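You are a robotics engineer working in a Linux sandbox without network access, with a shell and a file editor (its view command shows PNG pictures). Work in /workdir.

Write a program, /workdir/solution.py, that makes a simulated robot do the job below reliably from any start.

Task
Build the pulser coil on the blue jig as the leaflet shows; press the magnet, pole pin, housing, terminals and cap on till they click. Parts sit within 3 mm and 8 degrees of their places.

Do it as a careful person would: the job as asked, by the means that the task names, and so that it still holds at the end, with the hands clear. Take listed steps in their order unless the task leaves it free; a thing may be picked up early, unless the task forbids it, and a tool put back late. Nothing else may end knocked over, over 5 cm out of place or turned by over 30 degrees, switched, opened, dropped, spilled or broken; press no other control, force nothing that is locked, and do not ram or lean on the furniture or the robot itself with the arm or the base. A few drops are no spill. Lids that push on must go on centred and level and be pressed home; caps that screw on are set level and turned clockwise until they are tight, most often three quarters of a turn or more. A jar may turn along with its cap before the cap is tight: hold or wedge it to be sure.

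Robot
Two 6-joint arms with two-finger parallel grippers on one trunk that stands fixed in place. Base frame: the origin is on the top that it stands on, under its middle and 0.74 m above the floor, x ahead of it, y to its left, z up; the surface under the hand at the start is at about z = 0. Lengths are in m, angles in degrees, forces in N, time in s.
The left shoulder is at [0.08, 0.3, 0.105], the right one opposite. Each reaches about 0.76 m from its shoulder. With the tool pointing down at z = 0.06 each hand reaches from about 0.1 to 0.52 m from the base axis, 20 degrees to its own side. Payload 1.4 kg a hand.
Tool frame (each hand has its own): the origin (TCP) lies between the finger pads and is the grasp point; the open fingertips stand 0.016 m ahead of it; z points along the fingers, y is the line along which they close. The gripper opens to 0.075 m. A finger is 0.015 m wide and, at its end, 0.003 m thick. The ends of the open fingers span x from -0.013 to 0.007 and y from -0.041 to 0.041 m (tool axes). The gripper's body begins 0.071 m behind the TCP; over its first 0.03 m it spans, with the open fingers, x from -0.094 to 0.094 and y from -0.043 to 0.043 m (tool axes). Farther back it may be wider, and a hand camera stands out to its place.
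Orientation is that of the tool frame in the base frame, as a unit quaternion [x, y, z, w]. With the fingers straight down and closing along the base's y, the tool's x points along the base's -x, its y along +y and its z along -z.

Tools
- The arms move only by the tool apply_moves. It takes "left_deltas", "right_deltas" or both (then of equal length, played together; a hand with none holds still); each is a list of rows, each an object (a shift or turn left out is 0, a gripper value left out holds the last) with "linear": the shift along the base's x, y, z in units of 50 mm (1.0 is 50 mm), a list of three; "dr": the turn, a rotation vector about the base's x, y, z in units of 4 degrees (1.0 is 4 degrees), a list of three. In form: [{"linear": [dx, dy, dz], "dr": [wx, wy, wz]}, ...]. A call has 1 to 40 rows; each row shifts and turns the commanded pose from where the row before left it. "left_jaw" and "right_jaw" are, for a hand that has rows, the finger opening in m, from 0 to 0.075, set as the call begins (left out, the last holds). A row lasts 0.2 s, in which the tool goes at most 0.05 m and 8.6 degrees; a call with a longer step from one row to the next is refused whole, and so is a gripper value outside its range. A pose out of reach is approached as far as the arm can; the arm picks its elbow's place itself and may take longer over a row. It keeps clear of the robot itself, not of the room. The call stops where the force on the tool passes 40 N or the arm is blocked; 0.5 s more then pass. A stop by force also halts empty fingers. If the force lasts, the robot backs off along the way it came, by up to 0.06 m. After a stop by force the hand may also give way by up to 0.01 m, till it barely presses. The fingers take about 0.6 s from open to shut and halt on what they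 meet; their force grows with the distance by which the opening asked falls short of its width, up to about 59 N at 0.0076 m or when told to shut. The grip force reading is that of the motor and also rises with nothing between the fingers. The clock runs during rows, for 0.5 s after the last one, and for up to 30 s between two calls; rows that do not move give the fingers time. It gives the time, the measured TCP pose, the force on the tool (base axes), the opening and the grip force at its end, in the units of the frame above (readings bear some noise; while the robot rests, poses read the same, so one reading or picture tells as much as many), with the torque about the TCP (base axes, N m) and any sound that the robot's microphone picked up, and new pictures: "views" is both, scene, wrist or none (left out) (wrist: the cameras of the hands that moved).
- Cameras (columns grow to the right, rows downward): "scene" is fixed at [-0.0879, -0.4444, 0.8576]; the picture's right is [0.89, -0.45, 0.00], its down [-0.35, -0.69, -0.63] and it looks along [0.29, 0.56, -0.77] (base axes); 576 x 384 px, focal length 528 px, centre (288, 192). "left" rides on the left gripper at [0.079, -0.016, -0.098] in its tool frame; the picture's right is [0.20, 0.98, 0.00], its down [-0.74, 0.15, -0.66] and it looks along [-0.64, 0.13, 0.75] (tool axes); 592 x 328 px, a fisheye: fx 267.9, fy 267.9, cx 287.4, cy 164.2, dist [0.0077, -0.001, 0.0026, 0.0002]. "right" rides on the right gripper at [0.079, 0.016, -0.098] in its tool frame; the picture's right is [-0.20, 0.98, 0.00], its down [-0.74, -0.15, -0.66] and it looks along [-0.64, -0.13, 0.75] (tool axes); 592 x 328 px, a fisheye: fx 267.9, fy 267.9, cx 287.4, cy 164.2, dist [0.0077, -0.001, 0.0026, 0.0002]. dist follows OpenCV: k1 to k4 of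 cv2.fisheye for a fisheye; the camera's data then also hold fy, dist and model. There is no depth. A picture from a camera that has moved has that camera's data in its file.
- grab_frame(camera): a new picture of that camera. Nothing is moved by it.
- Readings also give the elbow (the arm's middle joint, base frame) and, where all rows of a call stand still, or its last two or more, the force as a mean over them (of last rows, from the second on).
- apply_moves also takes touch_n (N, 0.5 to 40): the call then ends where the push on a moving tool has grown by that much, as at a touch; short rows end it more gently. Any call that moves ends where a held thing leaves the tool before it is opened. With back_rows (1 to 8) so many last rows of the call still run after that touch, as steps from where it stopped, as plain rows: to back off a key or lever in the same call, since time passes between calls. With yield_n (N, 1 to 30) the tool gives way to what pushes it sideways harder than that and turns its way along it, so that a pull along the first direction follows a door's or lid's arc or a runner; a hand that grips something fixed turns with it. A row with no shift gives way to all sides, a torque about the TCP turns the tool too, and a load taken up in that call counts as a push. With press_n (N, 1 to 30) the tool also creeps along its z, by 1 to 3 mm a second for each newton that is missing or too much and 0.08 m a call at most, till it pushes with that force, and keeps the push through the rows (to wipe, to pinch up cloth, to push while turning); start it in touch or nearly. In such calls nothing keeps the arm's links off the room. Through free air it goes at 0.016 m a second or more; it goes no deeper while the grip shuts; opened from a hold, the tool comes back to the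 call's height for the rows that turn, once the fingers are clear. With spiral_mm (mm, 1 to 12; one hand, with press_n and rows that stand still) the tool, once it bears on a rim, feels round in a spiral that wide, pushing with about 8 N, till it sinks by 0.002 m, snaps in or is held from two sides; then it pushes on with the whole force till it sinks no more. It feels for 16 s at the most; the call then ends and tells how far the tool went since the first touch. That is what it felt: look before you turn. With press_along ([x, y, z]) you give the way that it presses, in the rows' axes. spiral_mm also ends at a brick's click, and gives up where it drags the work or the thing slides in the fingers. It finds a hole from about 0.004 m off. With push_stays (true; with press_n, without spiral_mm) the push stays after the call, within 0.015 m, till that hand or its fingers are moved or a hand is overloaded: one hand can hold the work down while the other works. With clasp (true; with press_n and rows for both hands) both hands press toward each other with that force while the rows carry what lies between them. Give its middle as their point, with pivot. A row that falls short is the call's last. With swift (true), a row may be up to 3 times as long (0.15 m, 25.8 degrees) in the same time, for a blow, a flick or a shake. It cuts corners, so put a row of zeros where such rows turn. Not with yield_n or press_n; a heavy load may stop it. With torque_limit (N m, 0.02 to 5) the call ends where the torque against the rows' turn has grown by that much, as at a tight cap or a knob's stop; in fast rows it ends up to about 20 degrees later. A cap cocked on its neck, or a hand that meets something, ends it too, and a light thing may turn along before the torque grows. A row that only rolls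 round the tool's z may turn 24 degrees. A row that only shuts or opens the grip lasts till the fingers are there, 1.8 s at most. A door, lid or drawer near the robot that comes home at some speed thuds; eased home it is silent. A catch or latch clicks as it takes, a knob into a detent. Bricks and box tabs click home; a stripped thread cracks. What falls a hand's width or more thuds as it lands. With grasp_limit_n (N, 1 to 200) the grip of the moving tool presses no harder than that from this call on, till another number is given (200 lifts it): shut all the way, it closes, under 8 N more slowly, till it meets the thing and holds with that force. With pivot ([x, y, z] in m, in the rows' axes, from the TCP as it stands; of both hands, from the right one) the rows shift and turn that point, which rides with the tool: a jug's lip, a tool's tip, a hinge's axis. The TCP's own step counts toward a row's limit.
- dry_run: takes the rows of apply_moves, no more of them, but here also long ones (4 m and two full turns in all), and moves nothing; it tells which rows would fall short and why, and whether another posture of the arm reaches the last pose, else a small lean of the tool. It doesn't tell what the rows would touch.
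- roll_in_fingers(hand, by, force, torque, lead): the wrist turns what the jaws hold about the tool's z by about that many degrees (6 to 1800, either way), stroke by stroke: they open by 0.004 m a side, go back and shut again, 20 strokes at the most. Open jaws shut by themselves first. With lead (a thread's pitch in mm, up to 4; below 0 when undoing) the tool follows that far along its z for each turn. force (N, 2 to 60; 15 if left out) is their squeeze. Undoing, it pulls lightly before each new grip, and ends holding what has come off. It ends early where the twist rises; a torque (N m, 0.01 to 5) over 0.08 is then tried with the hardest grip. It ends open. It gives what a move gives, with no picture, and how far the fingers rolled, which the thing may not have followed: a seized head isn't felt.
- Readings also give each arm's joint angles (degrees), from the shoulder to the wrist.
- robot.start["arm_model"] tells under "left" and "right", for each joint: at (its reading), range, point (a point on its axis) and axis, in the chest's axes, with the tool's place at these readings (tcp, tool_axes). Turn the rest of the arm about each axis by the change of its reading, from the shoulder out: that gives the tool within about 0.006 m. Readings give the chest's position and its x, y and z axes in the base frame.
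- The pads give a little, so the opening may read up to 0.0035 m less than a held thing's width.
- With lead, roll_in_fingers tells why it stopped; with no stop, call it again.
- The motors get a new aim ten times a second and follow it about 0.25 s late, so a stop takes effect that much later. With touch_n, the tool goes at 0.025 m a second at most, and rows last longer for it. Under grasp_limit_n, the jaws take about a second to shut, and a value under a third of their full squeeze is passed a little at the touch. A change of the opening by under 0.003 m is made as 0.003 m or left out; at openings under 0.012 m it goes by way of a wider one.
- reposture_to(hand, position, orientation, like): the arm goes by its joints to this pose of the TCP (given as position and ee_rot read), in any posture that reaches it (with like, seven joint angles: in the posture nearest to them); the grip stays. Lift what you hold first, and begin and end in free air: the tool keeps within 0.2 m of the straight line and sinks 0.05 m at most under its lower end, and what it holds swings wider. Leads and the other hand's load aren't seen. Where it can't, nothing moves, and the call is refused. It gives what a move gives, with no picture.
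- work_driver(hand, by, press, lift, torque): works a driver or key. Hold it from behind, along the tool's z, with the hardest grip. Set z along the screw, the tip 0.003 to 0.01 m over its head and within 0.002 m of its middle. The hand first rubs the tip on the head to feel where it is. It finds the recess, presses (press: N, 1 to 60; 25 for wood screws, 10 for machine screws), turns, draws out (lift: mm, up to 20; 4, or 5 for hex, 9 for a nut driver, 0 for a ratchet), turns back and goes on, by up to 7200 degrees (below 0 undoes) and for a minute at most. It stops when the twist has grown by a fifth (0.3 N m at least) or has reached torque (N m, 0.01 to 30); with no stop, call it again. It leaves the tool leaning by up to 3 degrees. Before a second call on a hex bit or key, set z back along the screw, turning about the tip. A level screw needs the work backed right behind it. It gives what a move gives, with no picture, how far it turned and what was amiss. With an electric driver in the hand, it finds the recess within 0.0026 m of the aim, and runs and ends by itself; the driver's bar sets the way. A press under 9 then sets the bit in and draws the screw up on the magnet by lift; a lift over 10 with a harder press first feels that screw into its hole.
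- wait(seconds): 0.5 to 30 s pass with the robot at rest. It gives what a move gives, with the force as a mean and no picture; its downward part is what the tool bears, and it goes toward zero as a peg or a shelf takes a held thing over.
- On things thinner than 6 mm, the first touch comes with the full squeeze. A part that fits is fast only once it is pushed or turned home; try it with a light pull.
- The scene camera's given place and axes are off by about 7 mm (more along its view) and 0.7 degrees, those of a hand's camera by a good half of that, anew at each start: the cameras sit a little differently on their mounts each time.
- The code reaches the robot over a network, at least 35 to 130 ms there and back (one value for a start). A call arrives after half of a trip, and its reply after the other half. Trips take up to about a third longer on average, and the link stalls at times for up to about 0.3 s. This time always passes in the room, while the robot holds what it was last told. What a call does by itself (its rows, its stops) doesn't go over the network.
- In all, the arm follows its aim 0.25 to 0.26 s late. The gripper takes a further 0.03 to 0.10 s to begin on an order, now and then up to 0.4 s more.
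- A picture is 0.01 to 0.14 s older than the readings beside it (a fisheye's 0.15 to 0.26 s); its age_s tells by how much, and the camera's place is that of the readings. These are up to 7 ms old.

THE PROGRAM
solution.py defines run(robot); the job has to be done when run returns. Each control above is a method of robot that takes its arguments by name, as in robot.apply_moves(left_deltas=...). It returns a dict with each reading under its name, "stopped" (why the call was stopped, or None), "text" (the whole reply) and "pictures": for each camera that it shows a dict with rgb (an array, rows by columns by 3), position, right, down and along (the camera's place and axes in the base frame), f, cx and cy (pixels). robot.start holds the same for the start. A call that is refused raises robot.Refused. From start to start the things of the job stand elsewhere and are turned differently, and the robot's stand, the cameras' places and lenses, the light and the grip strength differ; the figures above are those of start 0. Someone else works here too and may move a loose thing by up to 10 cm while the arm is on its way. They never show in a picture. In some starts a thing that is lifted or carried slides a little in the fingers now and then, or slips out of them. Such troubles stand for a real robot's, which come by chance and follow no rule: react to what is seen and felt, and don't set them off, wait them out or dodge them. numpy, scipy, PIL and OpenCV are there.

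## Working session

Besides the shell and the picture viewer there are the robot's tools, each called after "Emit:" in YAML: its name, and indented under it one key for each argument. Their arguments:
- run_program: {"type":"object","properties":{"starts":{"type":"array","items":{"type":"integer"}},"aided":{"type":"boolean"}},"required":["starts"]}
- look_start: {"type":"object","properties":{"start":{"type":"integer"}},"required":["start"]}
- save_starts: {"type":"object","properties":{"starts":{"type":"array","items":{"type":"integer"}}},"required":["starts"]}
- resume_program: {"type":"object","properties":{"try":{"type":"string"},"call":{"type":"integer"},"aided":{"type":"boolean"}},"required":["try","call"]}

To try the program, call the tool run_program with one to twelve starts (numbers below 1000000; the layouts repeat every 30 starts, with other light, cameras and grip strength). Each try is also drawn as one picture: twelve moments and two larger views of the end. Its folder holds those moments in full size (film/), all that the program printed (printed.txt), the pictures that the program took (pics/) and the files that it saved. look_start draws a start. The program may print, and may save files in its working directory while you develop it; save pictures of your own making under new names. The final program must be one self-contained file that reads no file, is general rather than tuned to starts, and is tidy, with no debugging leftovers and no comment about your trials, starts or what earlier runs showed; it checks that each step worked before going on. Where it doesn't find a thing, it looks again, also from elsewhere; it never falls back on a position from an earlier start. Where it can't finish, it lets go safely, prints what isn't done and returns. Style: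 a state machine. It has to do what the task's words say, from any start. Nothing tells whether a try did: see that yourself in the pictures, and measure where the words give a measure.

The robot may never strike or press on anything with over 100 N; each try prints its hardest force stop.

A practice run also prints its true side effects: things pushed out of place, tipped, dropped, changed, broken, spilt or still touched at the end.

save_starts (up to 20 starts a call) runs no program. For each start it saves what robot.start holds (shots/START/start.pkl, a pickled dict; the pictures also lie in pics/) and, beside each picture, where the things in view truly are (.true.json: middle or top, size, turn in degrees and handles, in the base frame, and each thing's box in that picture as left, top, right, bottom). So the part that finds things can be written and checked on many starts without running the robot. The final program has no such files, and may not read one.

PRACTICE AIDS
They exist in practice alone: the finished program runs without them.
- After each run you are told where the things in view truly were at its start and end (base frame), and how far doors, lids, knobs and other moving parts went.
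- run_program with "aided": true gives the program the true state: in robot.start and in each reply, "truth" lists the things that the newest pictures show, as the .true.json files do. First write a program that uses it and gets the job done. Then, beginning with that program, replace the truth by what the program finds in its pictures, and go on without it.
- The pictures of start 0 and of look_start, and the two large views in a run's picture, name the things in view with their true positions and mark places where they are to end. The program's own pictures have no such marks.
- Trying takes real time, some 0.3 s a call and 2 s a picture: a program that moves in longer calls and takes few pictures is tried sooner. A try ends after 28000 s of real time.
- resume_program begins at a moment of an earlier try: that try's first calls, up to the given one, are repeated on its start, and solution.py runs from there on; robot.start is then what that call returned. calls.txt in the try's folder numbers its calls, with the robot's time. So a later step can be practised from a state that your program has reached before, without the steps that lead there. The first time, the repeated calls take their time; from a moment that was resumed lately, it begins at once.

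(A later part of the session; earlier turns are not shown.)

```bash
    def go(self, arm, goal, **options):
        for other in self.arms:
            if other is not arm:
                self.park(other)
        self.parked.discard(arm)
        arm.move(self.way(arm, goal), rest=1, **options)

    def park(self, arm):
        if arm not in self.parked:
            out = arm.side * 12 * DEG
            goal = hand_pose(arm.chain.foot + towards(out) * 0.23 + UP * 0.14, out)
            arm.move(self.way(arm, arm.within_reach(goal)))
            self.parked.add(arm)

    def look_at(self, arm, point, distance, lean, swing=0.0, **options):
        """A picture of a point from this far, just ahead of the fingertips; swing turns the hand."""
        tool = hand_pose(point, bearing(point - arm.chain.foot) - arm.side * swing, lean)
        camera = arm.camera.local()
        spot = apply(camera, unit(np.array([0, -0.22, 1])) * distance)
        self.go(arm, arm.within_reach(tool @ pose(-spot)), **options)
        return self.photo(arm)


E
cat > src/h_plan.py <<'E'
# ------------------------------------------------------------------------ choosing a grip

@dataclass
class Plan:
    """How to take a part, and where to."""

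    arm: Arm
    grip: np.ndarray  # the tool's pose in the part's frame
    width: float  # of the part between the fingers
    opening: float
    cost: float
    hold: np.ndarray = None  # the same grip in the frame that the part has on the jig
    spot: np.ndarray = None  # or else the tool's pose for setting it down on the bench


class Planner:
    """Finds a way to bring a part to its seat or, failing that, into a better pose on the bench."""

    LEANS = np.array([-36, -30, -20, -10, 0, 10, 20, 30, 36]) * DEG
    TOO_RISKY = 9

    def __init__(self, cell, part, seat, failed):
        self.cell, self.part, self.seat, self.failed = cell, part, seat, failed
        self.kind, self.place = part.kind, part.pose()
        self.quarters = round(tilt_of(self.place) / (np.pi / 2))

    def best(self):
        grips = sorted(self.grips(), key=lambda plan: plan.cost)
        for finish in (self.to_seat, self.to_its_foot, self.to_free_spot):
            plans = (finish(grip) for grip in grips if self.can_take(grip))
            while some := list(islice(filter(None, plans), 16)):
                for plan in sorted(some, key=lambda plan: plan.cost):
                    end = plan.spot if plan.hold is None else self.seat @ plan.hold
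                    if plan.arm.may_reach(self.place @ plan.grip) and plan.arm.may_reach(end):
                        return plan
        raise Setback("neither hand can take it where it lies")

    def grips(self):
        if self.kind.round and not self.quarters:
            axes = [towards(angle) for angle in np.arange(24) * 15 * DEG]
        else:
            axes = [axis for axis in (*np.eye(3), *-np.eye(3)) if abs(self.place[2, :3] @ axis) < 0.45]
        for axis, lean in product(axes, self.LEANS):
            across = self.place[:3, :3] @ axis
            down = unit(across * across[2] - UP)
            rotation = np.c_[np.cross(across, down), across, down] @ turn(-ACROSS * lean)
            tool = self.place @ self.grip_at(self.place[:3, :3].T @ rotation)
            short = self.kind.shape.lowest(self.place) + 0.6 * MM - apply(tool, FINGERTIP)[:, 2].min()
            tool = shifted(tool, UP * max(short, 0))
            width = (*self.kind.size, self.kind.height)[np.abs(axis).argmax()]
            risk, opening = min((self.risk(tool, width, width + play * MM) + 12 / play - 1.2, width + play * MM)
                                for play in (10, 6.5, 4.5))
            for arm in self.cell.arms * int(risk < self.TOO_RISKY):
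                repeats = sum(np.exp(-norm(gap(tool, other)[3:]) / 0.6) for other in self.failed)
                cost = risk + self.strain(arm, tool) + 2 * repeats + 0.3 * (width > self.kind.size[1])
                yield Plan(arm, inverse(self.place) @ tool, width, opening, cost)

    def grip_at(self, rotation):
        """The tool's pose in the part's frame when it is turned like this."""
        tips = FINGERTIP @ rotation.T
        onward = UP if rotation[2, 2] > 0.2 else -UP
        position = (rotation[:, 2] * 7.8 * MM - tips.mean(0)) * [1, 1, 0]
        return pose(position + onward * (self.kind.height / 2 - self.kind.bare - (tips @ onward).max()), rotation)

    def risk(self, tool, narrow, wide):
        return self.cell.risk(tool, hand_points(round(narrow / MM), round(wide / MM)), self.part)

    @staticmethod
    def strain(arm, tool):
        """How awkward a pose is for an arm."""
        out = (tool[:3, 3] - arm.chain.foot)[:2]
        roll = wrapped(bearing(tool[:3, 1]) - bearing(out) - np.pi / 2)
        lean = np.arcsin(tool[2, 0])
        return (roll / 1.4) ** 2 + max(lean, -1.5 * lean) / 0.4 + ((norm(out) - 0.31) / 0.17) ** 2

    @staticmethod
    def can_lower(arm, tool, height):
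        return all(arm.room(shifted(tool, UP * z)) > 3 * DEG for z in (0, height))

    def can_take(self, plan):
        return self.can_lower(plan.arm, self.place @ plan.grip, 0.035)

    def to_seat(self, plan):
        if plan.grip[2, 2] > -np.cos((62 if self.kind is TERMINAL else 40) * DEG):
            return None
        options = []
        for angle in np.arange(0, 360, 15 if self.kind.round else 180) * DEG:
            hold = pose(rotation=turn(UP * angle)) @ plan.grip
            cost = self.strain(plan.arm, self.seat @ hold)
            if cost < 7:
                options.append((cost + self.risk(self.seat @ hold, plan.width, plan.width + 6 * MM), hold))
        for cost, hold in sorted(options, key=lambda option: option[0]):
            if cost < self.TOO_RISKY and self.can_lower(plan.arm, self.seat @ hold, self.kind.travel + 0.012):
                return replace(plan, hold=hold, cost=plan.cost + cost)
        return None

    def to_its_foot(self, plan):
        """Tip it so far that it falls a quarter turn nearer to upright. A terminal wouldn't stand."""
        return self.to_bench(plan, self.quarters - 1) if self.quarters and self.kind is not TERMINAL else None

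    def to_free_spot(self, plan):
        return self.to_bench(plan, self.quarters)

    def to_bench(self, plan, quarters):
        options = []
        spot = self.free_spots[plan.arm]
        out = bearing(spot - plan.arm.chain.foot)
        for roll, lean in product(np.arange(-100, 101, 20) * DEG, self.LEANS):
            place = hand_pose(spot, out + roll, lean) @ inverse(plan.grip)
            askew = abs(tilt_of(place) - quarters * np.pi / 2)
            if askew < 30 * DEG:
                tool = shifted(place, -UP * self.kind.shape.lowest(place)) @ plan.grip
                foot_outward = quarters % 2 * (1 - place[:3, 2] @ towards(out))
                options.append((askew / (5 * DEG) + 4 * foot_outward + self.strain(plan.arm, tool)
                                + self.risk(tool, plan.width, plan.width + 20 * MM), tool))
        for cost, tool in sorted(options, key=lambda option: option[0]):
            if self.can_lower(plan.arm, tool, 0.03):
                return replace(plan, spot=tool, cost=plan.cost + cost)
        return None

    @cached_property
    def free_spots(self):
        """For each arm, a handy spot of bare bench with much room around it."""
        spots, room = self.cell.bench.bare_spots()
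        for thing in (self.cell.jig, *self.cell.loose):
            room = np.minimum(room, thing.shape.distance(apply(inverse(thing.pose()), spots)))
        return {arm: spots[(np.minimum(room, 0.06) - 0.2 * np.abs(norm(spots - arm.chain.foot) - 0.32)
                            - 0.2 * np.maximum(norm(spots - [0.22, 0, 0]) - 0.08, 0)).argmax()]
                for arm in self.cell.arms}


E
cat > src/i_job.py <<'E'
# --------------------------------------------------------------------------------- the job

class State(Enum):
    FIND_JIG = auto()
    CALIBRATE = auto()
    SURVEY = auto()
    INSPECT = auto()
    GRASP = auto()
    SET_DOWN = auto()
    CARRY = auto()
    INSERT = auto()
    PRESS = auto()
    RELEASE = auto()
    RECOVER = auto()
    FINISH = auto()
    END = auto()


class Job:
    """The state machine. Each state is the method of its name, which returns the next state."""

    MOST_SETBACKS = 12  # for one step
    SEARCH = [towards(angle) * radius * MM
              for radius, count in ((0, 3), (1.1, 6), (2.2, 10))
              for angle in np.arange(count) * 2 * np.pi / count]

    def __init__(self, robot):
        self.cell = Cell(robot)
        self.part = self.plan = None
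        self.failed = []
        self.setbacks = self.surveys = 0

    def run(self):
        state = State.FIND_JIG
        while state is not State.END:
            try:
                state = getattr(self, state.name.lower())()
            except Setback as setback:
                print(f"{self.kind.name}: {setback}")
                self.setbacks += 1
                state = State.RECOVER if self.setbacks <= self.MOST_SETBACKS else State.FINISH

    @property
    def kind(self):
        return STEPS[len(self.cell.built)][0]

    @property
    def arm(self):
        return self.plan.arm

    def seat(self):
        """Where the part of this step belongs."""
        cell = self.cell
        kind, along = STEPS[len(cell.built)]
        base = [cell.jig, *(part for part in cell.built if not part.kind.round)][-1].pose()
        height = cell.jig.pose()[2, 3] + kind.seat + kind.height / 2
        return pose([*apply(base, AHEAD * along)[:2], height], turn(UP * bearing(base[:3, 0])))

    def off_seat(self):
        return gap(self.seat(), self.part.pose())

    def above_seat(self, height):
        """The tool's pose that holds the part this high over its seat."""
        return shifted(self.seat(), UP * height) @ inverse(self.part.local())

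    def watch(self):
        """Look at the work, and at the part in the hand."""
        cell, arm = self.cell, self.arm
        view = cell.photo(arm)
        cell.sight(arm, view, cell.jig, 0.5)
        for part in cell.built:
            if not part.kind.round:
                cell.sight(arm, view, part)
        if arm.held:
            cell.sight(arm, view, arm.held)
        return view

    def check_grip(self):
        if not -4 * MM < self.arm.opening - self.plan.width < 1.5 * MM:
            raise Setback("it isn't between the fingers as it should be")

    def find_jig(self):
        return State.CALIBRATE

    def calibrate(self):
        """Look at the jig from several sides, to learn where the hands and their cameras truly are."""
        cell = self.cell
        for arm in cell.arms:
            seen = 0
            for distance, lean, swing in ((0.23, 12, 0), (0.19, -10, -45), (0.2, 25, -30), (0.19, -5, 40)):
                view = cell.look_at(arm, cell.jig.pose()[:3, 3], distance, lean * DEG, swing * DEG)
                cell.sight(arm, view, arm.fingers)
                seen += bool(cell.sight(arm, view, cell.jig, 0.5))
            if seen < 3:
                raise Setback(f"the {arm.name} hand doesn't see the jig where it seemed to be")
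        return State.SURVEY

    def survey(self):
        """Look over the whole bench for the parts, each time from other places."""
        cell, views = self.cell, []
        for arm in cell.arms[::-1]:
            for x, y, lean in ((0.17, 0.09, 12), (0.29, 0.05, 20), (0.43, 0.08, 30), (0.43, 0.26, 25), (0.3, 0.26, 12)):
                view = cell.look_at(arm, np.array([x, y * arm.side, 0]), 0.27, lean * DEG, jaw=0.075)
                cell.sight(arm, view, cell.jig, 0.5)
                views.append(view)
        self.found(views)
        return State.INSPECT

    def inspect(self):
        """Take a close look at the next part."""
        cell = self.cell
        self.part = next(part for part in cell.loose if part.kind is self.kind)
        point = self.part.pose()[:3, 3]
        arm = min(cell.arms, key=lambda arm: abs(norm(point - arm.chain.foot) - 0.33))
        for swing in (-25, 25):
            view = cell.look_at(arm, point, 0.17, 10 * DEG, swing * DEG, jaw=0.05)
            cell.sight(arm, view, self.part)
        return State.GRASP

    def grasp(self):
        cell, part = self.cell, self.part
        plan = self.plan = Planner(cell, part, self.seat(), self.failed).best()
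        arm = plan.arm

        def above(height):
            return shifted(part.pose() @ plan.grip, UP * height)

        self.failed.append(above(0))
        rise = apply(part.pose(), part.shape.corners)[:, 2].max() - apply(above(0), FINGERTIP)[:, 2].min()
        cell.go(arm, arm.within_reach(above(rise + 12 * MM)), jaw=plan.opening + 15 * MM)
        if not cell.sight(arm, cell.photo(arm), part):
            raise Setback("it isn't where it was")
        arm.move([above(rise + 3 * MM)], pace=0.005, rest=2, jaw=plan.opening)
        arm.settle(above(rise + 3 * MM), 0.7 * MM, 3)
        arm.nudge(gap(arm.pose(), above(2 * MM)), pace=0.004)
        cell.sight(arm, cell.photo(arm), part)
        arm.settle(above(0), 0.6 * MM, 4)
        if norm(gap(arm.pose(), above(0))[:3]) > 3 * MM:
            raise Setback("the fingers don't get down beside it")
        slip = gap(inverse(plan.grip), inverse(arm.pose()) @ part.pose()) * [1, 0, 1, 0, 1, 0]
        arm.send([], rest=7, jaw=0, grasp_limit_n=45)
        self.check_grip()
        part.put(shifted(inverse(plan.grip if plan.hold is None else plan.hold), slip),
                 spread((0.8, 0.3, 0.8), (0.7, 2, 0.7)), arm)
        cell.loose.remove(part)
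        arm.held = part
        arm.move([arm.within_reach(shifted(arm.pose(), UP * 0.02))], pace=0.006)
        self.check_grip()
        return State.SET_DOWN if plan.hold is None else State.CARRY

    def carry(self):
        cell, arm = self.cell, self.arm
        cell.go(arm, arm.within_reach(self.above_seat(self.kind.travel + 12 * MM)), pace=0.02)
        self.check_grip()
        self.watch()
        arm.move([self.above_seat(self.kind.travel + 4 * MM)], pace=0.004)
        self.watch()
        return State.INSERT

    def lower(self):
        """Go down till the part bears lightly on something."""
        arm = self.arm
        for _ in range(12):
            arm.nudge(-UP * (7 * MM - min(arm.lag, 5 * MM)), pace=0.002)
            if arm.lag > 4.5 * MM:
                break
        self.check_grip()

    def insert(self):
        """Set the part on its seat. While it lands on a rim, lift it a little and try beside that."""
        arm, kind = self.arm, self.kind
        self.clicks = self.cell.link.clicks
        arm.settle(self.above_seat(kind.travel + 2 * MM), 0.5 * MM, 2)
        for count, offset in enumerate(self.SEARCH):
            self.lower()
            height = self.off_seat()[2]
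            if self.cell.link.clicks > self.clicks or (kind.travel and height < 2.3 * MM):
                return State.PRESS
            if count % 4 == 0 or not kind.travel:
                self.watch()
                if abs(self.off_seat()[2] - kind.travel) < 3 * MM:
                    self.cell.rest_on(self.part, JIG_TOP + kind.seat + kind.travel)
                if not kind.travel and norm(self.off_seat()[:2]) < (0.7 + 0.1 * count) * MM:
                    return State.PRESS
            error = gap(arm.pose(), shifted(self.above_seat(self.off_seat()[2]), offset))
            lifted = shifted(arm.aim, UP * (arm.lag + 3.5 * MM))
            arm.send([lifted, shifted(lifted, error * 0.8)], pace=0.004, rest=1)
        raise Setback("it doesn't go into its seat")

    def press(self):
        arm, link = self.arm, self.cell.link
        joints = arm.joints
        for force in (8, 13, 18, 23, 28, 33) if self.kind.clicks else (6,):
            arm.push(joints, self.part.pose()[:3, 3], force)
            if link.clicks > self.clicks:
                break
        arm.push(joints, self.part.pose()[:3, 3], 1)
        if self.kind.clicks and link.clicks == self.clicks:
            raise Setback("it doesn't click")
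        return State.RELEASE

    def release(self):
        cell, arm, part = self.cell, self.arm, self.part
        arm.set_jaw(self.plan.width + 6 * MM)
        arm.held = None
        base = cell.built[0] if cell.built else cell.jig
        part.put(inverse(base.pose()) @ self.seat(),
                 spread(0.3, 0.4) if cell.built else spread((0.8, 0.8, 0.2), (0.2, 0.2, 1.2)), base)
        rise = self.kind.height - self.kind.bare + 12 * MM
        arm.move([arm.within_reach(shifted(arm.pose(), UP * rise))], pace=0.006)
        cell.built.append(part)
        self.watch()
        self.failed, self.setbacks = [], 0
        return State.INSPECT if len(cell.built) < len(STEPS) else State.FINISH

    def recover(self):
        return State.FINISH

    def finish(self):
        for arm in self.cell.arms:
            self.cell.park(arm)
        return State.END


def run(robot):
    Job(robot).run()
E
python3 - <<'E'
s=open('/workdir/src/e_arm.py').read()
i=s.index('    def may_pass')
s=s[:i]+'''    def may_reach(self, goal):
        """Whether the robot's own check lets the arm go there without meeting itself."""
        route = self.route(goal, 0.1)
        aims = [self.aim] + [self.aim_for(a) for a in route[::-len(route) // 40][::-1]]
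        reply = self.link.call("dry_run", **self.deltas([gap(a, b) for a, b in zip(aims, aims[1:])]))
        return "short by" not in reply["text"]


'''
open('/workdir/src/e_arm.py','w').write(s)
E
cat > dev/hooks.py <<'E'


import pickle, time, traceback
np.set_printoptions(precision=1, suppress=True, linewidth=170)
U = np.r_[[1e3] * 3, [57.3] * 3]
class Recorder:
    def __init__(self, robot):
        self.robot, self.start, self.Refused = robot, robot.start, robot.Refused
        self.log = [('start', {}, dict(robot.start))]; self.truth = robot.start.get('truth'); self.n = 0; self.all = list(self.truth or [])
    def __getattr__(self, name):
        def f(**kw):
            r = getattr(self.robot, name)(**kw)
            self.log.append((name, kw, dict(r))); self.n += 1
            if r.get('truth') and r.get('pictures'):
                self.truth = r['truth']
                self.all = [t for t in self.all if not any(u['name'] == t['name'] and (('terminal' not in t['name'] and 'plug' not in t['name']) or norm(np.subtract(u['centre'], t['centre'])) < .01) for u in self.truth)] + self.truth
            extra = [l for l in r['text'].split('\n') if not l.startswith(('left_', 'right_', 'chest', 'clock', 'stops so far', 'pictures')) and 'joints allow' not in l]
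            if extra and (name != 'dry_run' or 'short by' in r['text']) and name != 'grab_frame': dbg('    ##', name, r.get('stopped') or '', ' | '.join(extra)[:300 if name != 'dry_run' else 120])
            return r
        return f
class Replay:
    class Refused(Exception): pass
    class End(BaseException): pass
    def __init__(self, path):
        self.log = pickle.load(open(path, 'rb')); self.start = self.log[0][2]; self.i = 0
    def __getattr__(self, name):
        def f(**kw):
            self.i += 1
            if self.i >= len(self.log) or self.log[self.i][0] != name: raise Replay.End(f'{self.i} {name}')
            return self.log[self.i][2]
        return f
REC = JOB = None; LINES = []; SHOTS = []; LAST = [None]; VIEWS = []
def dbg(*a):
    LINES.append(f'[{REC.n}] ' + ' '.join(f'{x:.2f}' if isinstance(x, float) else ' '.join(str(x).split(' ')) for x in a))
NAMES = {'bracket': 'coil bracket', 'magnet': 'round magnet', 'pole pin': 'pole pin', 'bobbin': 'wound bobbin', 'housing': 'coil housing', 'terminal': 'green terminal', 'cap': 'red pole cap'}
def truth_of(kind, near):
    c = [t for t in REC.truth or [] if t['name'] == NAMES[kind.name]]
    return min(c, key=lambda t: norm(t['centre'] - near)) if c else None
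def true_jig():
    yp = min([t for t in REC.all if t['name'] == 'yellow plug'], key=lambda t: t['centre'][1])['centre']
    return np.array([yp[0] - .061, yp[1] - .322, JIG_TOP])
_match = match
def match(view, shape, expected, ways, blockers, *a, **k):
    m = _match(view, shape, expected, ways, blockers, *a, **k)
    LAST[0] = (m, expected, blockers)
    return m
_photo = Cell.photo
def photo(self, arm):
    v = _photo(self, arm); v.n = REC.n; VIEWS.append([v.n, v.pose, arm.opening, inverse(arm.camera.local()), STATE[0], JOB.kind.name if len(self.built) < 8 else ''])
    return v
Cell.photo = photo
_sight = Cell.sight
def sight(self, arm, view, thing, *a, **k):
    r = _sight(self, arm, view, thing, *a, **k)
    m, e, bl = LAST[0]; VIEWS[-1][1] = view.pose
    name = thing.kind.name if thing.kind else 'jig' if thing is self.jig else 'fingers'
    if m:
        s = ''
        if thing.kind:
            p = thing.pose(); t = truth_of(thing.kind, p[:3, 3]); j = self.jig.pose()[:3, 3]
            s = f' at {(p[:3, 3] - j * [1, 1, 0]) * 1e3} tilt {tilt_of(p) / DEG:.1f}' + (f" true {(t['centre'] - true_jig() * [1, 1, 0]) * 1e3} {t['tilt']}" if t else '')
        dbg(f'  {arm.name[0]} see', name, 'ok' if r else 'NO', f'sc {m.score:.2f} sh {m.share:.2f} su {m.surprise:.0f}', gap(view.pose @ e, view.pose @ m.place) * U, s)
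        SHOTS.append((REC.n, getattr(view, 'n', 0), arm.name, name, bool(r), m.score, Outline(view, thing.shape, m.place, bl).at.astype(np.float32), m.place))
    else: dbg(f'  {arm.name[0]} see', name, 'out of view')
    return r
Cell.sight = sight
STATE = ['']
def _wrap(cls, name, after=None, before=None):
    f = getattr(cls, name)
    def g(self, *a, **k):
        if before: before(self, *a, **k)
        try: r = f(self, *a, **k)
        except Setback as s:
            if before: dbg('!!! setback', s)
            raise
        if after: after(self, r, *a, **k)
        return r
    setattr(cls, name, g)
def _enter(n):
    def f(self): STATE[0] = n; dbg('==', n, self.kind.name if len(self.cell.built) < 8 else '', f'cpu {time.process_time():.0f}')
    return f
def _state(tag):
    j = JOB; a = j.arm
    dbg('   ', tag, 'off', j.off_seat() * U, 'F', a.force, 'lag', (gap(a.reading, a.aim) * U)[:3], 'w', a.opening * 1e3)
def install():
    for s in State:
        if hasattr(Job, s.name.lower()): _wrap(Job, s.name.lower(), before=_enter(s.name))
    _wrap(Job, 'lower', lambda s, r, *a: _state('lowered'))
    _wrap(Job, 'check_grip', lambda s, r: STATE[0] == 'GRASP' and dbg('    grip', s.arm.opening * 1e3, s.arm.value('gripper_force'), s.arm.force))
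    _wrap(Arm, 'push', lambda s, r, j, p, f: _state(f'push {f} {r}'))
    _wrap(Planner, 'best', lambda s, p: dbg('  plan', p.arm.name, 'at', s.place[:3, 3] * 1e3, 'tilt', round(tilt_of(s.place) / DEG), 'lean', round(np.arcsin((s.place @ p.grip)[2, 0]) / DEG), 'heading', round(bearing((s.place @ p.grip)[:3, 1]) / DEG - 90), 'w', round(p.width * 1e3), round(p.opening * 1e3), 'cost', float(p.cost), 'risk', float(s.risk(s.place @ p.grip, p.width, p.opening)),
        *(('seat heading', round(bearing((s.seat @ p.hold)[:3, 1]) / DEG - 90)) if p.hold is not None else ('spot', p.spot[:3, 3] * 1e3, round(np.arcsin(p.spot[2, 0]) / DEG)))))
def run(robot):
    global REC, JOB
    REC = Recorder(robot); t0 = time.time(); install()
    try:
        JOB = Job(REC); JOB.run()
    except Exception: dbg(traceback.format_exc()); print(LINES[-1][-300:])
    finally:
        dbg(f'real {time.time() - t0:.0f} s cpu {time.process_time():.0f}')
        if not isinstance(robot, Replay): pickle.dump(REC.log, open('log.pkl', 'wb'))
        pickle.dump(SHOTS, open('shots.pkl', 'wb')); pickle.dump((VIEWS, JOB.cell.jig and JOB.cell.jig.pose()), open('views.pkl', 'wb')); open('dbg.txt', 'w').write('\n'.join(LINES) + '\n')
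E
cat > dev/aid.py <<'E'
class TrueBench:
    def __init__(s, off):
        s.boards = [(pose(np.add(t['centre'], off), turn(UP * t['yaw'] * DEG)), np.array(t['size'][:2]) / 2) for t in REC.all if 'board' in t['name']]
        s.foot = true_jig()[0] + .19 + off[0]
    def wood(s, p): return np.min([(np.abs(apply(inverse(a), p)[:, :2]) - h).max(1) for a, h in s.boards], 0)
    def gaps(s, p, w):
        return [((p[:, 2] - w) * 4).min(), np.maximum(s.wood(p) - w, (p[:, 2] - w - BOARD_TOP) * 4).min(), ((s.foot - p[:, 0]) * .87 + p[:, 2] * .5 - w).min()]
    def bare_spots(s):
        p = np.array([(x, y, 0) for x in np.arange(.1, .45, .01) for y in np.arange(-.3, .3, .01)])
        return p, np.minimum(s.wood(p), s.foot - p[:, 0])
def find_jig(self):
    c = self.cell
    c.jig = Thing(c.belief, pose(true_jig(), turn(UP * np.pi / 2)), spread((6, 6, .3), (.05, .05, .7)), jig_shape())
    return State.CALIBRATE
def found(self, views):
    c = self.cell; off = c.jig.pose()[:3, 3] - true_jig(); c.bench = TrueBench(off)
    for kind in dict(STEPS):
        for t in REC.all:
            if t['name'] == NAMES[kind.name]:
                c.loose.append(Thing(c.belief, pose(t['centre'] + off, turn(UP * t['yaw'] * DEG)), spread((3, 3, .5), (.2, .2, .01 if kind.round else 2)), kind.shape, kind=kind))
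Job.find_jig, Job.found = find_jig, found
E
cat src/*.py dev/hooks.py dev/aid.py > solution.py
cat > dev/fake.py <<'E'
# kinematic stand-in to catch plain errors before a real run
import pickle, sys, os
os.chdir('/workdir/tmp'); exec(compile(open('/workdir/solution.py').read(), '/workdir/solution.py', 'exec'))
class Fake(Replay):
    def __init__(s, n):
        s.start = pickle.load(open(f'/workdir/runs/{n}/log.pkl', 'rb'))[0][2]; s.r = dict(s.start); s.r['text'] = ''
        s.cmd = {h: pose(s.r[h + '_position'], Rotation.from_quat(s.r[h + '_ee_rot']).as_matrix()) for h in ('left', 'right')}
    def apply_moves(s, **k):
        s.r = dict(s.r, stopped=None, text='')
        for h in s.cmd:
            for d in k.get(h + '_deltas', []): s.cmd[h] = shifted(s.cmd[h], np.r_[np.array(d['linear']) * .05, np.array(d['dr']) * 4 * DEG])
            p = s.cmd[h].copy()
            if JOB.plan and JOB.arm.name == h and JOB.arm.held and STATE[0] in ('INSERT', 'PRESS'):
                p[2, 3] = max(p[2, 3], JOB.above_seat(0)[2, 3])
                if p[2, 3] - s.cmd[h][2, 3] > .02: s.r['text'] = 'heard: snap'
            s.r[h + '_position'] = p[:3, 3]; s.r[h + '_ee_rot'] = Rotation.from_matrix(p[:3, :3]).as_quat()
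            q = [a for a in JOB.cell.arms if a.name == h][0].chain.solve(p); s.r[h + '_joint angles'] = np.insert(q / DEG, 2, 0)
            if h + '_jaw' in k: s.r[h + '_gripper_width'] = k[h + '_jaw'] or JOB.plan.width
        return s.r
    def grab_frame(s, camera): return s.r
    def dry_run(s, **k): return {'text': ''}
Cell.sight = lambda *a, **k: True
run(Fake(sys.argv[1]))
E
time python3 dev/fake.py 007_start22; grep -v "push\|lowered\|grip \|##" tmp/dbg.txt
```

```text
[0] == FIND_JIG bracket cpu 1
[0] == CALIBRATE bracket cpu 1
[18] == SURVEY bracket cpu 1
[39] == INSPECT bracket cpu 1
[43] == GRASP bracket cpu 1
[45]   plan right at [403. -84.   6.] tilt 0 lean 0 heading -265 w 29 39 cost 2.30 risk 0.08 seat heading 90
[53] == CARRY bracket cpu 2
[57] == INSERT bracket cpu 2
[61] == PRESS bracket cpu 2
[63] == RELEASE bracket cpu 2
[66] == INSPECT magnet cpu 2
[71] == GRASP magnet cpu 2
[73]   plan left at [439.  48.   5.] tilt 0 lean -10 heading -54 w 14 24 cost 5.52 risk 0.42 seat heading -60
[81] == CARRY magnet cpu 3
[85] == INSERT magnet cpu 3
[88] == PRESS magnet cpu 3
[90] == RELEASE magnet cpu 3
[93] == INSPECT pole pin cpu 3
[97] == GRASP pole pin cpu 3
[99]   plan left at [387. 115.  22.] tilt 0 lean 0 heading -32 w 7 17 cost 0.59 risk 0.00 seat heading -60
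[107] == CARRY pole pin cpu 4
[111] == INSERT pole pin cpu 4
[114] == PRESS pole pin cpu 4
[116] == RELEASE pole pin cpu 4
[119] == INSPECT bobbin cpu 4
[124] == GRASP bobbin cpu 4
[126]   plan left at [151. 193.   7.] tilt 0 lean 0 heading -43 w 22 32 cost 2.58 risk 0.12 seat heading -45
[135] == CARRY bobbin cpu 5
[139] == INSERT bobbin cpu 6
[145] == PRESS bobbin cpu 6
[147] == RELEASE bobbin cpu 6
[150] == INSPECT housing cpu 6
[154] == GRASP housing cpu 6
[156]   plan right at [404.   7.  15.] tilt 0 lean -10 heading -268 w 45 55 cost 3.34 risk 0.00 seat heading 0
[165] == CARRY housing cpu 6
[169] == INSERT housing cpu 6
[175] == PRESS housing cpu 6
[178] == RELEASE housing cpu 6
[181] == INSPECT terminal cpu 6
[185] == GRASP terminal cpu 6
[187]   plan right at [183.  38.  13.] tilt 0 lean 0 heading 64 w 11 21 cost 2.23 risk 0.00 seat heading 90
[195] == CARRY terminal cpu 8
[199] == INSERT terminal cpu 8
[202] == PRESS terminal cpu 8
[205] == RELEASE terminal cpu 8
[208] == INSPECT terminal cpu 8
[213] == GRASP terminal cpu 8
[215]   plan left at [275.  43.  13.] tilt 0 lean 0 heading -25 w 11 21 cost 3.37 risk 0.35 seat heading -105
[223] == CARRY terminal cpu 9
[227] == INSERT terminal cpu 9
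[230] == PRESS terminal cpu 9
[232] == RELEASE terminal cpu 9
[235] == INSPECT cap cpu 9
[239] == GRASP cap cpu 10
[241]   plan right at [ 150. -137.    6.] tilt 0 lean 0 heading 56 w 14 24 cost 4.18 risk 0.01 seat heading 90
[250] == CARRY cap cpu 11
[254] == INSERT cap cpu 11
[257] == PRESS cap cpu 11
[260] == RELEASE cap cpu 12
[263] == FINISH  cpu 12
[264] real 11 s cpu 12
real	0m11.634s
user	0m11.558s
sys	0m0.136s
```

Emit:
run_program:
  starts: [22,24,0,9]
  aided: true

```text
start 22: the program ran to its end; ended at 178 s after 128 calls; force stops 0; side effects: pc magnet is still touched; picture: runs/008_start22/film.png
truly, at the start (base frame, m): coil bracket middle [0.403, -0.084, 0.006], turned 95.0 degrees; wound bobbin middle [0.151, 0.193, 0.007], turned -13.0 degrees; round magnet middle [0.439, 0.048, 0.005], turned 6.0 degrees; pole pin middle [0.387, 0.115, 0.022], turned -32.0 degrees; coil housing middle [0.404, 0.007, 0.015], turned -178.0 degrees; green terminal middle [0.183, 0.038, 0.013], turned -131.0 degrees; green terminal middle [0.275, 0.043, 0.013], turned -25.0 degrees; red pole cap middle [0.15, -0.137, 0.006], turned -49.0 degrees; yellow plug middle [0.351, 0.282, 0.007], turned -90.0 degrees; yellow plug middle [0.351, 0.338, 0.007], turned -90.0 degrees; white plug middle [0.351, 0.402, 0.007], turned -90.0 degrees; short parts board middle [0.29, -0.21, 0.009], turned -90.0 degrees; yellow lead middle [0.235, 0.31, 0.003]; white plug middle [0.351, 0.458, 0.007], turned -90.0 degrees; long parts board middle [0.294, 0.14, 0.005], turned -92.0 degrees; white lead middle [0.235, 0.43, 0.003]
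truly, at the end (base frame, m): coil bracket middle [0.289, -0.039, 0.022], turned 90.0 degrees; wound bobbin middle [0.151, 0.193, 0.007], turned -13.0 degrees; round magnet middle [0.295, 0.342, 0.126], turned -47.0 degrees; pole pin middle [0.387, 0.115, 0.022], turned -32.0 degrees; coil housing middle [0.404, 0.007, 0.015], turned -178.0 degrees; green terminal middle [0.183, 0.038, 0.013], turned -131.0 degrees; green terminal middle [0.275, 0.043, 0.013], turned -25.0 degrees; red pole cap middle [0.15, -0.137, 0.006], turned -49.0 degrees; yellow plug middle [0.351, 0.338, 0.007], turned -90.0 degrees; yellow lead middle [0.235, 0.31, 0.003]; white plug middle [0.351, 0.402, 0.007], turned -90.0 degrees; yellow plug middle [0.351, 0.282, 0.007], turned -90.0 degrees; white lead middle [0.235, 0.43, 0.003]; short parts board middle [0.29, -0.21, 0.009], turned -90.0 degrees; long parts board middle [0.294, 0.14, 0.005], turned -92.0 degrees; wiring chart middle [0.59, 0.55, 0.18], turned -90.0 degrees
magnet: it doesn't click

start 24: the program ran to its end; ended at 198 s after 156 calls; force stops 0; side effects: pc magnet is still touched; picture: runs/008_start24/film.png
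truly, at the start (base frame, m): coil bracket middle [0.279, 0.143, 0.015], turned 18.0 degrees; wound bobbin middle [0.484, 0.264, 0.007], turned 85.0 degrees; round magnet middle [0.453, 0.033, 0.005], turned -78.0 degrees; pole pin middle [0.203, 0.224, 0.013], turned -116.0 degrees; coil housing middle [0.179, 0.015, 0.015], turned 130.0 degrees; green terminal middle [0.469, 0.116, 0.013], turned -33.0 degrees; green terminal middle [0.427, 0.073, 0.013], turned -178.0 degrees; red pole cap middle [0.482, -0.041, 0.006], turned 67.0 degrees; yellow plug middle [0.401, 0.332, 0.007], turned -90.0 degrees; yellow plug middle [0.401, 0.388, 0.007], turned -90.0 degrees; long parts board middle [0.35, 0.18, 0.005], turned -90.0 degrees; yellow lead middle [0.285, 0.36, 0.003]; white plug middle [0.401, 0.452, 0.007], turned -90.0 degrees; short parts board middle [0.34, -0.16, 0.009], turned -90.0 degrees; white plug middle [0.401, 0.508, 0.007], turned -90.0 degrees; white lead middle [0.285, 0.48, 0.003]
truly, at the end (base frame, m): coil bracket middle [0.34, 0.01, 0.022], turned -90.0 degrees; wound bobbin middle [0.484, 0.264, 0.007], turned 85.0 degrees; round magnet middle [0.298, 0.346, 0.127], turned 43.0 degrees; pole pin middle [0.203, 0.224, 0.013], turned -116.0 degrees; coil housing middle [0.179, 0.015, 0.015], turned 130.0 degrees; green terminal middle [0.469, 0.116, 0.013], turned -33.0 degrees; green terminal middle [0.427, 0.073, 0.013], turned -178.0 degrees; red pole cap middle [0.482, -0.041, 0.006], turned 67.0 degrees; yellow lead middle [0.285, 0.36, 0.003]; yellow plug middle [0.401, 0.332, 0.007], turned -90.0 degrees; yellow plug middle [0.401, 0.388, 0.007], turned -90.0 degrees; white lead middle [0.285, 0.48, 0.003]; long parts board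 middle [0.35, 0.18, 0.005], turned -90.0 degrees; white plug middle [0.401, 0.508, 0.007], turned -90.0 degrees; short parts board middle [0.34, -0.16, 0.009], turned -90.0 degrees; wiring chart middle [0.64, 0.6, 0.18], turned -90.0 degrees
magnet: it doesn't go into its seat

start 0: the program ran to its end; ended at 215 s after 154 calls; force stops 0; side effects: pc magnet is still touched; picture: runs/008_start0/film.png
truly, at the start (base frame, m): coil bracket middle [0.356, 0.044, 0.006], turned 43.0 degrees; wound bobbin middle [0.378, -0.063, 0.007], turned -23.0 degrees; round magnet middle [0.114, 0.117, 0.005], turned -72.0 degrees; pole pin middle [0.078, 0.064, 0.013], turned 85.0 degrees; coil housing middle [0.136, 0.055, 0.015], turned -18.0 degrees; green terminal middle [0.291, 0.019, 0.013], turned 136.0 degrees; green terminal middle [0.154, -0.055, 0.013], turned 174.0 degrees; red pole cap middle [0.379, 0.135, 0.006], turned 41.0 degrees; yellow plug middle [0.301, 0.332, 0.007], turned -90.0 degrees; yellow plug middle [0.301, 0.388, 0.007], turned -90.0 degrees; white plug middle [0.301, 0.452, 0.007], turned -90.0 degrees; long parts board middle [0.25, 0.18, 0.005], turned -90.0 degrees; yellow lead middle [0.185, 0.36, 0.003]; white plug middle [0.301, 0.508, 0.007], turned -90.0 degrees; white lead middle [0.185, 0.48, 0.003]; green plug middle [0.301, 0.57, 0.006], turned -90.0 degrees
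truly, at the end (base frame, m): coil bracket middle [0.24, 0.009, 0.022], turned -90.0 degrees; wound bobbin middle [0.378, -0.063, 0.007], turned -23.0 degrees; round magnet middle [0.291, -0.342, 0.13], turned -161.0 degrees; pole pin middle [0.078, 0.064, 0.013], turned 85.0 degrees; coil housing middle [0.173, -0.031, 0.015], turned -15.0 degrees; green terminal middle [0.291, 0.019, 0.013], turned 136.0 degrees; green terminal middle [0.154, -0.055, 0.013], turned 174.0 degrees; red pole cap middle [0.379, 0.135, 0.006], turned 41.0 degrees; yellow plug middle [0.301, 0.332, 0.007], turned -90.0 degrees; yellow plug middle [0.301, 0.388, 0.007], turned -90.0 degrees; yellow lead middle [0.185, 0.36, 0.003]; white plug middle [0.301, 0.452, 0.007], turned -90.0 degrees; white plug middle [0.301, 0.508, 0.007], turned -90.0 degrees; white lead middle [0.185, 0.48, 0.003]; long parts board middle [0.25, 0.18, 0.005], turned -90.0 degrees; green plug middle [0.301, 0.57, 0.006], turned -90.0 degrees
magnet: it doesn't go into its seat

start 9: the program ran to its end; ended at 192 s after 148 calls; force stops 0; side effects: pc magnet is still touched; picture: runs/008_start9/film.png
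truly, at the start (base frame, m): coil bracket middle [0.448, 0.008, 0.006], turned 125.0 degrees; wound bobbin middle [0.317, 0.279, 0.007], turned 19.0 degrees; round magnet middle [0.29, 0.141, 0.014], turned -168.0 degrees; pole pin middle [0.388, 0.2, 0.022], turned -124.0 degrees; coil housing middle [0.241, -0.02, 0.015], turned 73.0 degrees; green terminal middle [0.313, -0.221, 0.022], turned 3.0 degrees; green terminal middle [0.238, -0.12, 0.013], turned -14.0 degrees; red pole cap middle [0.177, -0.103, 0.006], turned -48.0 degrees; yellow plug middle [0.401, 0.332, 0.007], turned -90.0 degrees; yellow plug middle [0.401, 0.388, 0.007], turned -90.0 degrees; short parts board middle [0.387, -0.174, 0.009], turned -84.0 degrees; yellow lead middle [0.285, 0.36, 0.003]; long parts board middle [0.317, 0.168, 0.005], turned -92.0 degrees; white plug middle [0.401, 0.452, 0.007], turned -90.0 degrees; white plug middle [0.401, 0.508, 0.007], turned -90.0 degrees; white lead middle [0.285, 0.48, 0.003]
truly, at the end (base frame, m): coil bracket middle [0.34, 0.01, 0.022], turned 90.0 degrees; wound bobbin middle [0.317, 0.279, 0.007], turned 19.0 degrees; round magnet middle [0.288, 0.344, 0.127], turned -123.0 degrees; pole pin middle [0.388, 0.2, 0.022], turned -124.0 degrees; coil housing middle [0.241, -0.02, 0.015], turned 73.0 degrees; green terminal middle [0.313, -0.221, 0.022], turned 3.0 degrees; green terminal middle [0.238, -0.12, 0.013], turned -14.0 degrees; red pole cap middle [0.177, -0.103, 0.006], turned -48.0 degrees; yellow lead middle [0.285, 0.36, 0.003]; yellow plug middle [0.401, 0.332, 0.007], turned -90.0 degrees; yellow plug middle [0.401, 0.388, 0.007], turned -90.0 degrees; white lead middle [0.285, 0.48, 0.003]; white plug middle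 [0.401, 0.452, 0.007], turned -90.0 degrees; long parts board middle [0.317, 0.168, 0.005], turned -92.0 degrees; white plug middle [0.401, 0.508, 0.007], turned -90.0 degrees; short parts board middle [0.387, -0.174, 0.009], turned -84.0 degrees
magnet: it doesn't go into its seat
```

```bash
cd /workdir; d(){ tr -s ' ' < runs/$1/dbg.txt | sed 's/\[ /[/g; s/ \]/]/g' | cut -c1-170; }; d 008_start22 | sed -n '/INSPECT bracket/,$p' | grep -v "see jig"; d 008_start9 | sed -n '/GRASP magnet/,$p' | grep -v "see jig\|see bracket" | head -30
```

```text
[39] == INSPECT bracket cpu 4
[41] r see bracket ok sc 0.61 sh 1.00 su 5 [-1.3 0.9 -0.6 0.3 -1.2 -0.2] at [111.2 -43.8 5.9] tilt 0.2 true [113. -44. 6.] 0
[43] r see bracket ok sc 0.62 sh 0.94 su 1 [0.6 0.5 -0.1 0.6 -0.1 0.1] at [111.3 -43.8 5.9] tilt 0.2 true [113. -44. 6.] 0
[43] == GRASP bracket cpu 5
[45] plan right at [393.3 -83.5 5.9] tilt 0 lean 0 heading -265 w 29 39 cost 2.25 risk 0.10 seat heading -270
[47] r see bracket ok sc 0.68 sh 1.00 su 1 [0. 0.6 -0.4 0.5 -0. 0.1] at [111.3 -43.7 5.9] tilt 0.2 true [113. -44. 6.] 0
[53] r see bracket ok sc 0.61 sh 1.00 su 1 [-0.2 0.5 0.3 0.2 0. 0.] at [111.2 -43.6 5.9] tilt 0.2 true [113. -44. 6.] 0
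[58] grip 27.90 43.7 [0.2 -0.3 1.1]
[59] grip 27.90 43.1 [0.3 -0.3 -0.2]
[59] == CARRY bracket cpu 5
[61] r see bracket ok sc 0.55 sh 0.86 su 5 [0.2 -1.4 1.2 -0.4 -0.1 -0.3] at [2.8 -1.9 44.2] tilt 0.4 true [3. -2. 44.] 0
[63] r see bracket ok sc 0.55 sh 0.86 su 1 [-0.1 -0.2 0.3 -0.1 0.2 0.2] at [2.2 -1.2 37.3] tilt 0.5 true [2. -1. 36.] 0
[63] == INSERT bracket cpu 6
[69] lowered off [-0.6 0.2 0.4 0.4 -0.2 0.] F [-0.3 -0.6 2.8] lag [-1.4 0.4 -7.] w 27.90
[69] == PRESS bracket cpu 6
[70] push 6 True off [-0.7 0.3 0. 0.5 -0.1 -0.1] F [0. -0.8 5.3] lag [-3.8 -1.4 -11.9] w 27.90
[71] push 1 True off [-0.7 0.5 0.9 0.4 -0.5 0.2] F [1.1 2. 3.] lag [-0.5 -0.4 -2.6] w 27.90
[71] == RELEASE bracket cpu 6
[74] r see bracket ok sc 0.61 sh 0.97 su 4 [-0.1 0.4 -0.3 0.6 -0.2 0.1] at [-0.1 0.3 22.] tilt 0.2 true [0. 0. 22.] 0
[74] == INSPECT magnet cpu 6
[77] l see magnet ok sc 0.69 sh 1.00 su 3 [-1.1 1. -1.7 0.4 -2.6 -0.] at [147.7 89.3 4.9] tilt 0.0 true [149. 88. 5.] 0
[79] l see magnet ok sc 0.40 sh 1.00 su 3 [1.7 -2.5 -2.7 -2. 0.6 -0.1] at [148. 88.9 4.9] tilt 0.0 true [149. 88. 5.] 0
[79] == GRASP magnet cpu 6
[81] plan left at [429.8 48.9 4.9] tilt 0 lean 0 heading 66 w 14 24 cost 5.34 risk 0.17 seat heading -60
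[83] l see magnet ok sc 0.66 sh 1.00 su 5 [-0.6 3.6 -0.4 2.4 -1.6 0.1] at [147.5 89.9 4.9] tilt 0.0 true [149. 88. 5.] 0
[89] l see magnet ok sc 0.55 sh 1.00 su 5 [-0.7 2.4 -2.8 1.8 -2. -0.] at [147.2 90.1 4.9] tilt 0.1 true [149. 88. 5.] 0
[92] grip 12.50 40.4 [0.6 -0.3 -0.8]
[93] grip 12.50 40.7 [1.7 -1.9 -0.7]
[93] == CARRY magnet cpu 8
[95] l see bracket ok sc 0.59 sh 0.83 su 19 [-1. 0.3 0. -0.6 -1. 0.1] at [-0.4 0.3 21.9] tilt 0.2 true [0. 0. 22.] 0
[95] l see magnet ok sc 0.67 sh 0.35 su 3 [0.8 -0.4 -1.7 2.3 1.5 0.] at [3.7 1.4 42.1] tilt 3.0 true [3. 2. 42.] 1
[97] l see bracket ok sc 0.54 sh 0.78 su 8 [-0.5 0.6 0.5 -0.2 -0.5 -0.] at [-0.4 0.5 21.9] tilt 0.2 true [0. 0. 22.] 0
[97] l see magnet ok sc 0.67 sh 0.38 su 2 [0.5 -0.5 -1. -1.4 -1.5 -0.] at [1. 1.6 36.4] tilt 0.5 true [1. 1. 36.] 2
[97] == INSERT magnet cpu 9
[101] lowered off [0.6 -1. 3.8 -0.7 -0.4 0.2] F [1.5 -0.9 4.6] lag [-1.6 -0.1 -7.] w 12.50
[102] l see bracket ok sc 0.54 sh 0.77 su 7 [-0.3 0.5 0.4 -0.2 -0.5 0.1] at [-0.5 0.5 21.8] tilt 0.3 true [0. 0. 22.] 0
[102] l see magnet ok sc 0.76 sh 0.21 su 1 [0.4 -0.4 -0.7 1.6 1. -0.] at [0.6 -0.4 32.4] tilt 0.2 true [0. 0. 33.] 2
[105] lowered off [0.1 -0.7 3.2 -0.1 -0.2 -0.1] F [0.3 -0.5 -0.5] lag [-1.7 0.2 -5.7] w 12.50
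[108] lowered off [-0.3 -0.2 4.1 0.3 0. -0.2] F [0.1 -0.2 2.] lag [-1.5 0.2 -5.9] w 12.50
[110] lowered off [-1.1 0.6 5.3 -0.1 0.2 -0.1] F [-0.1 -0.1 2.8] lag [-0.6 -0.5 -5.8] w 12.50
[112] lowered off [0.9 -1.1 7.9 -0.5 -0.1 0.] F [0.4 0.5 0.1] lag [-1. 0.6 -4.6] w 12.50
[113] l see bracket ok sc 0.56 sh 0.77 su 5 [-0.4 0.5 0.5 -0.3 -0.3 -0.] at [-0.5 0.6 21.9] tilt 0.4 true [0. 0. 22.] 0
[113] l see magnet ok sc 0.58 sh 0.38 su 1 [0.3 -0.3 -0.6 -0. -0.7 0.] at [-0.5 -0.9 36.2] tilt 0.5 true [-1. -1. 36.] 2
[117] lowered off [-0.5 0.2 4.3 0.1 0.1 -0.1] F [0.3 -1. 3.3] lag [-0. 0.8 -6.8] w 12.50
[120] lowered off [0.1 0.3 2.2 0.1 0.1 -0.] F [-0.2 -1.4 1.6] lag [-0.7 1.4 -4.6] w 12.50
[120] == PRESS magnet cpu 10
[121] push 8 True off [0. 0.5 0.9 0.1 0.1 0.2] F [0. -0.8 6.5] lag [-2.4 4.4 -19.9] w 12.50
[122] push 13 True off [-0.3 0.1 0. 0.4 0.3 0.1] F [0.3 -1.8 12.2] lag [-4. 8.1 -32.1] w 12.50
[123] push 18 True off [-0.6 0.5 -0.7 0.5 0.3 0.1] F [-0.6 -1.3 16.4] lag [-5.8 11.5 -44.2] w 12.50
[124] push 23 True off [-1. 0.3 -1.7 0.5 0.4 0.1] F [0.5 -1. 22.] lag [-7.9 15.7 -56.] w 12.50
[125] push 28 True off [-1.9 1.6 -3.5 0.7 0.5 0.1] F [-0.5 -1.9 24.2] lag [-9.6 19. -66.6] w 12.50
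[126] push 33 True off [-2.3 1.7 -6.1 1.1 0.7 -0.] F [0.4 -1.9 29.4] lag [-12.1 23.7 -76.3] w 12.50
[127] push 1 True off [-0.6 0.2 2.1 0.2 0. 0.2] F [-0.3 0.3 0.3] lag [0.4 0.7 -2.6] w 12.50
[127] !!! setback it doesn't click
[127] == RECOVER magnet cpu 10
[127] == FINISH magnet cpu 10
[128] real 240 s cpu 10
[76] == GRASP magnet cpu 6
[78] plan left at [291.8 144.4 13.9] tilt 0 lean 0 heading -33 w 14 24 cost 2.99 risk 0.00 seat heading -45
[80] l see magnet ok sc 0.69 sh 1.00 su 3 [1.2 0.6 -2.4 -1.6 -1.3 -0.] at [-51.3 132.4 13.8] tilt 0.1 true [-50. 131. 14.] 0
[84] l see magnet ok sc 0.53 sh 1.00 su 4 [0.6 -0.2 -1.5 -2.3 -1.6 -0.1] at [-51.3 132.4 13.8] tilt 0.1 true [-50. 131. 14.] 0
[86] grip 12.60 40.1 [0.8 -0.8 0.9]
[87] grip 12.60 39.9 [0.6 -0.3 -0.2]
[87] == CARRY magnet cpu 8
[89] l see magnet ok sc 0.75 sh 0.34 su 10 [0.7 -0.8 1.6 3.8 3.6 0.] at [2.6 -1.2 47.3] tilt 3.4 true [2. -0. 49.] 0
[91] l see magnet ok sc 0.57 sh 0.31 su 1 [0.6 -0.4 -0.7 0.9 0.5 0.] at [0.1 0.7 36.1] tilt 0.8 true [0. 2. 38.] 3
[91] == INSERT magnet cpu 8
[95] lowered off [-0.4 -0.5 3.2 -0.3 -0.4 0.] F [1.8 -0.8 5.3] lag [0.3 -0.6 -6.7] w 12.60
[96] l see magnet ok sc 0.75 sh 0.20 su 0 [0. -0. -0. 0.8 0.3 0.] at [-0.5 -0.4 31.7] tilt 0.4 true [-1. 1. 33.] 4
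[99] lowered off [0.7 -0.7 3.1 -0.1 -0.5 0.] F [0.3 -0.3 1.2] lag [-0.5 -0.1 -4.6] w 12.60
[102] lowered off [-0.2 -0.6 3.9 -0.2 0. 0.1] F [1. -0.2 2.4] lag [-0.3 0.2 -6.7] w 12.60
[104] lowered off [-0.3 -0.1 4.2 -0.1 0.2 0.1] F [0.9 -1.7 3.1] lag [-0.1 0.2 -4.8] w 12.60
[107] lowered off [0.5 -0.4 4. -0. 0.1 0.1] F [0.9 -1.2 4.2] lag [0.1 0.6 -6.] w 12.60
[108] l see magnet ok sc 0.75 sh 0.20 su 0 [0.2 -0.1 -0.3 0.6 0.1 -0.] at [-0.4 -2. 32.] tilt 0.4 true [0. -1. 33.] 4
[111] lowered off [0. -0.3 2.4 0.3 0.2 -0.1] F [0.6 -2.6 5.8] lag [0.5 1.5 -5.8] w 12.60
[113] lowered off [-1.2 -0.4 2.9 -0.1 -0.2 -0.2] F [1. -1.5 3.5] lag [1.5 2.6 -6.] w 12.60
[115] lowered off [-0.7 1.8 4.8 0.1 -0. -0.] F [-0.3 -0.6 3.1] lag [1.1 0.9 -4.9] w 12.60
[119] lowered off [0.2 -0.3 2.8 0.1 -0. -0.] F [-0.4 -0.3 3.1] lag [0.3 0.8 -6.7] w 12.60
[120] l see magnet ok sc 0.72 sh 0.20 su 0 [0.2 -0.1 -0.3 0.6 0.3 -0.] at [-0.2 -0.8 31.4] tilt 0.4 true [0. -0. 32.] 4
[122] lowered off [1.3 -1.6 5.1 -0.2 0. 0.] F [0.5 -0.3 1.8] lag [-0.4 1.5 -4.9] w 12.60
[125] lowered off [0.8 0.3 3.5 0.2 0.4 0.2] F [0.2 -0.7 4.] lag [0.8 1. -6.5] w 12.60
[127] lowered off [1.1 0.5 3.7 -0.1 0.2 0.2] F [0.2 -1.3 5.6] lag [1.2 1.6 -5.8] w 12.60
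[129] lowered off [1.2 1.5 3.8 -0.3 -0.1 -0.1] F [0.3 -0.6 3.5] lag [0.8 1.8 -6.1] w 12.60
[130] l see magnet ok sc 0.74 sh 0.23 su 0 [0.4 -0.3 -0.6 0.5 0.1 0.] at [-0.6 0.2 31.9] tilt 0.1 true [0. 1. 32.] 5
[132] lowered off [-0.4 1.7 5.3 0. 0. -0.2] F [1.7 -1.7 3.6] lag [0.8 1.9 -5.2] w 12.60
[134] lowered off [-1. 2.5 5.6 0.1 0.1 -0.1] F [1.7 -1.2 3.4] lag [0.4 0.8 -5.6] w 12.60
[137] lowered off [-0.5 -0.1 4.8 -0.4 -0.5 0.1] F [0.7 -0.9 2.2] lag [-0.8 1.4 -6.8] w 12.60
```

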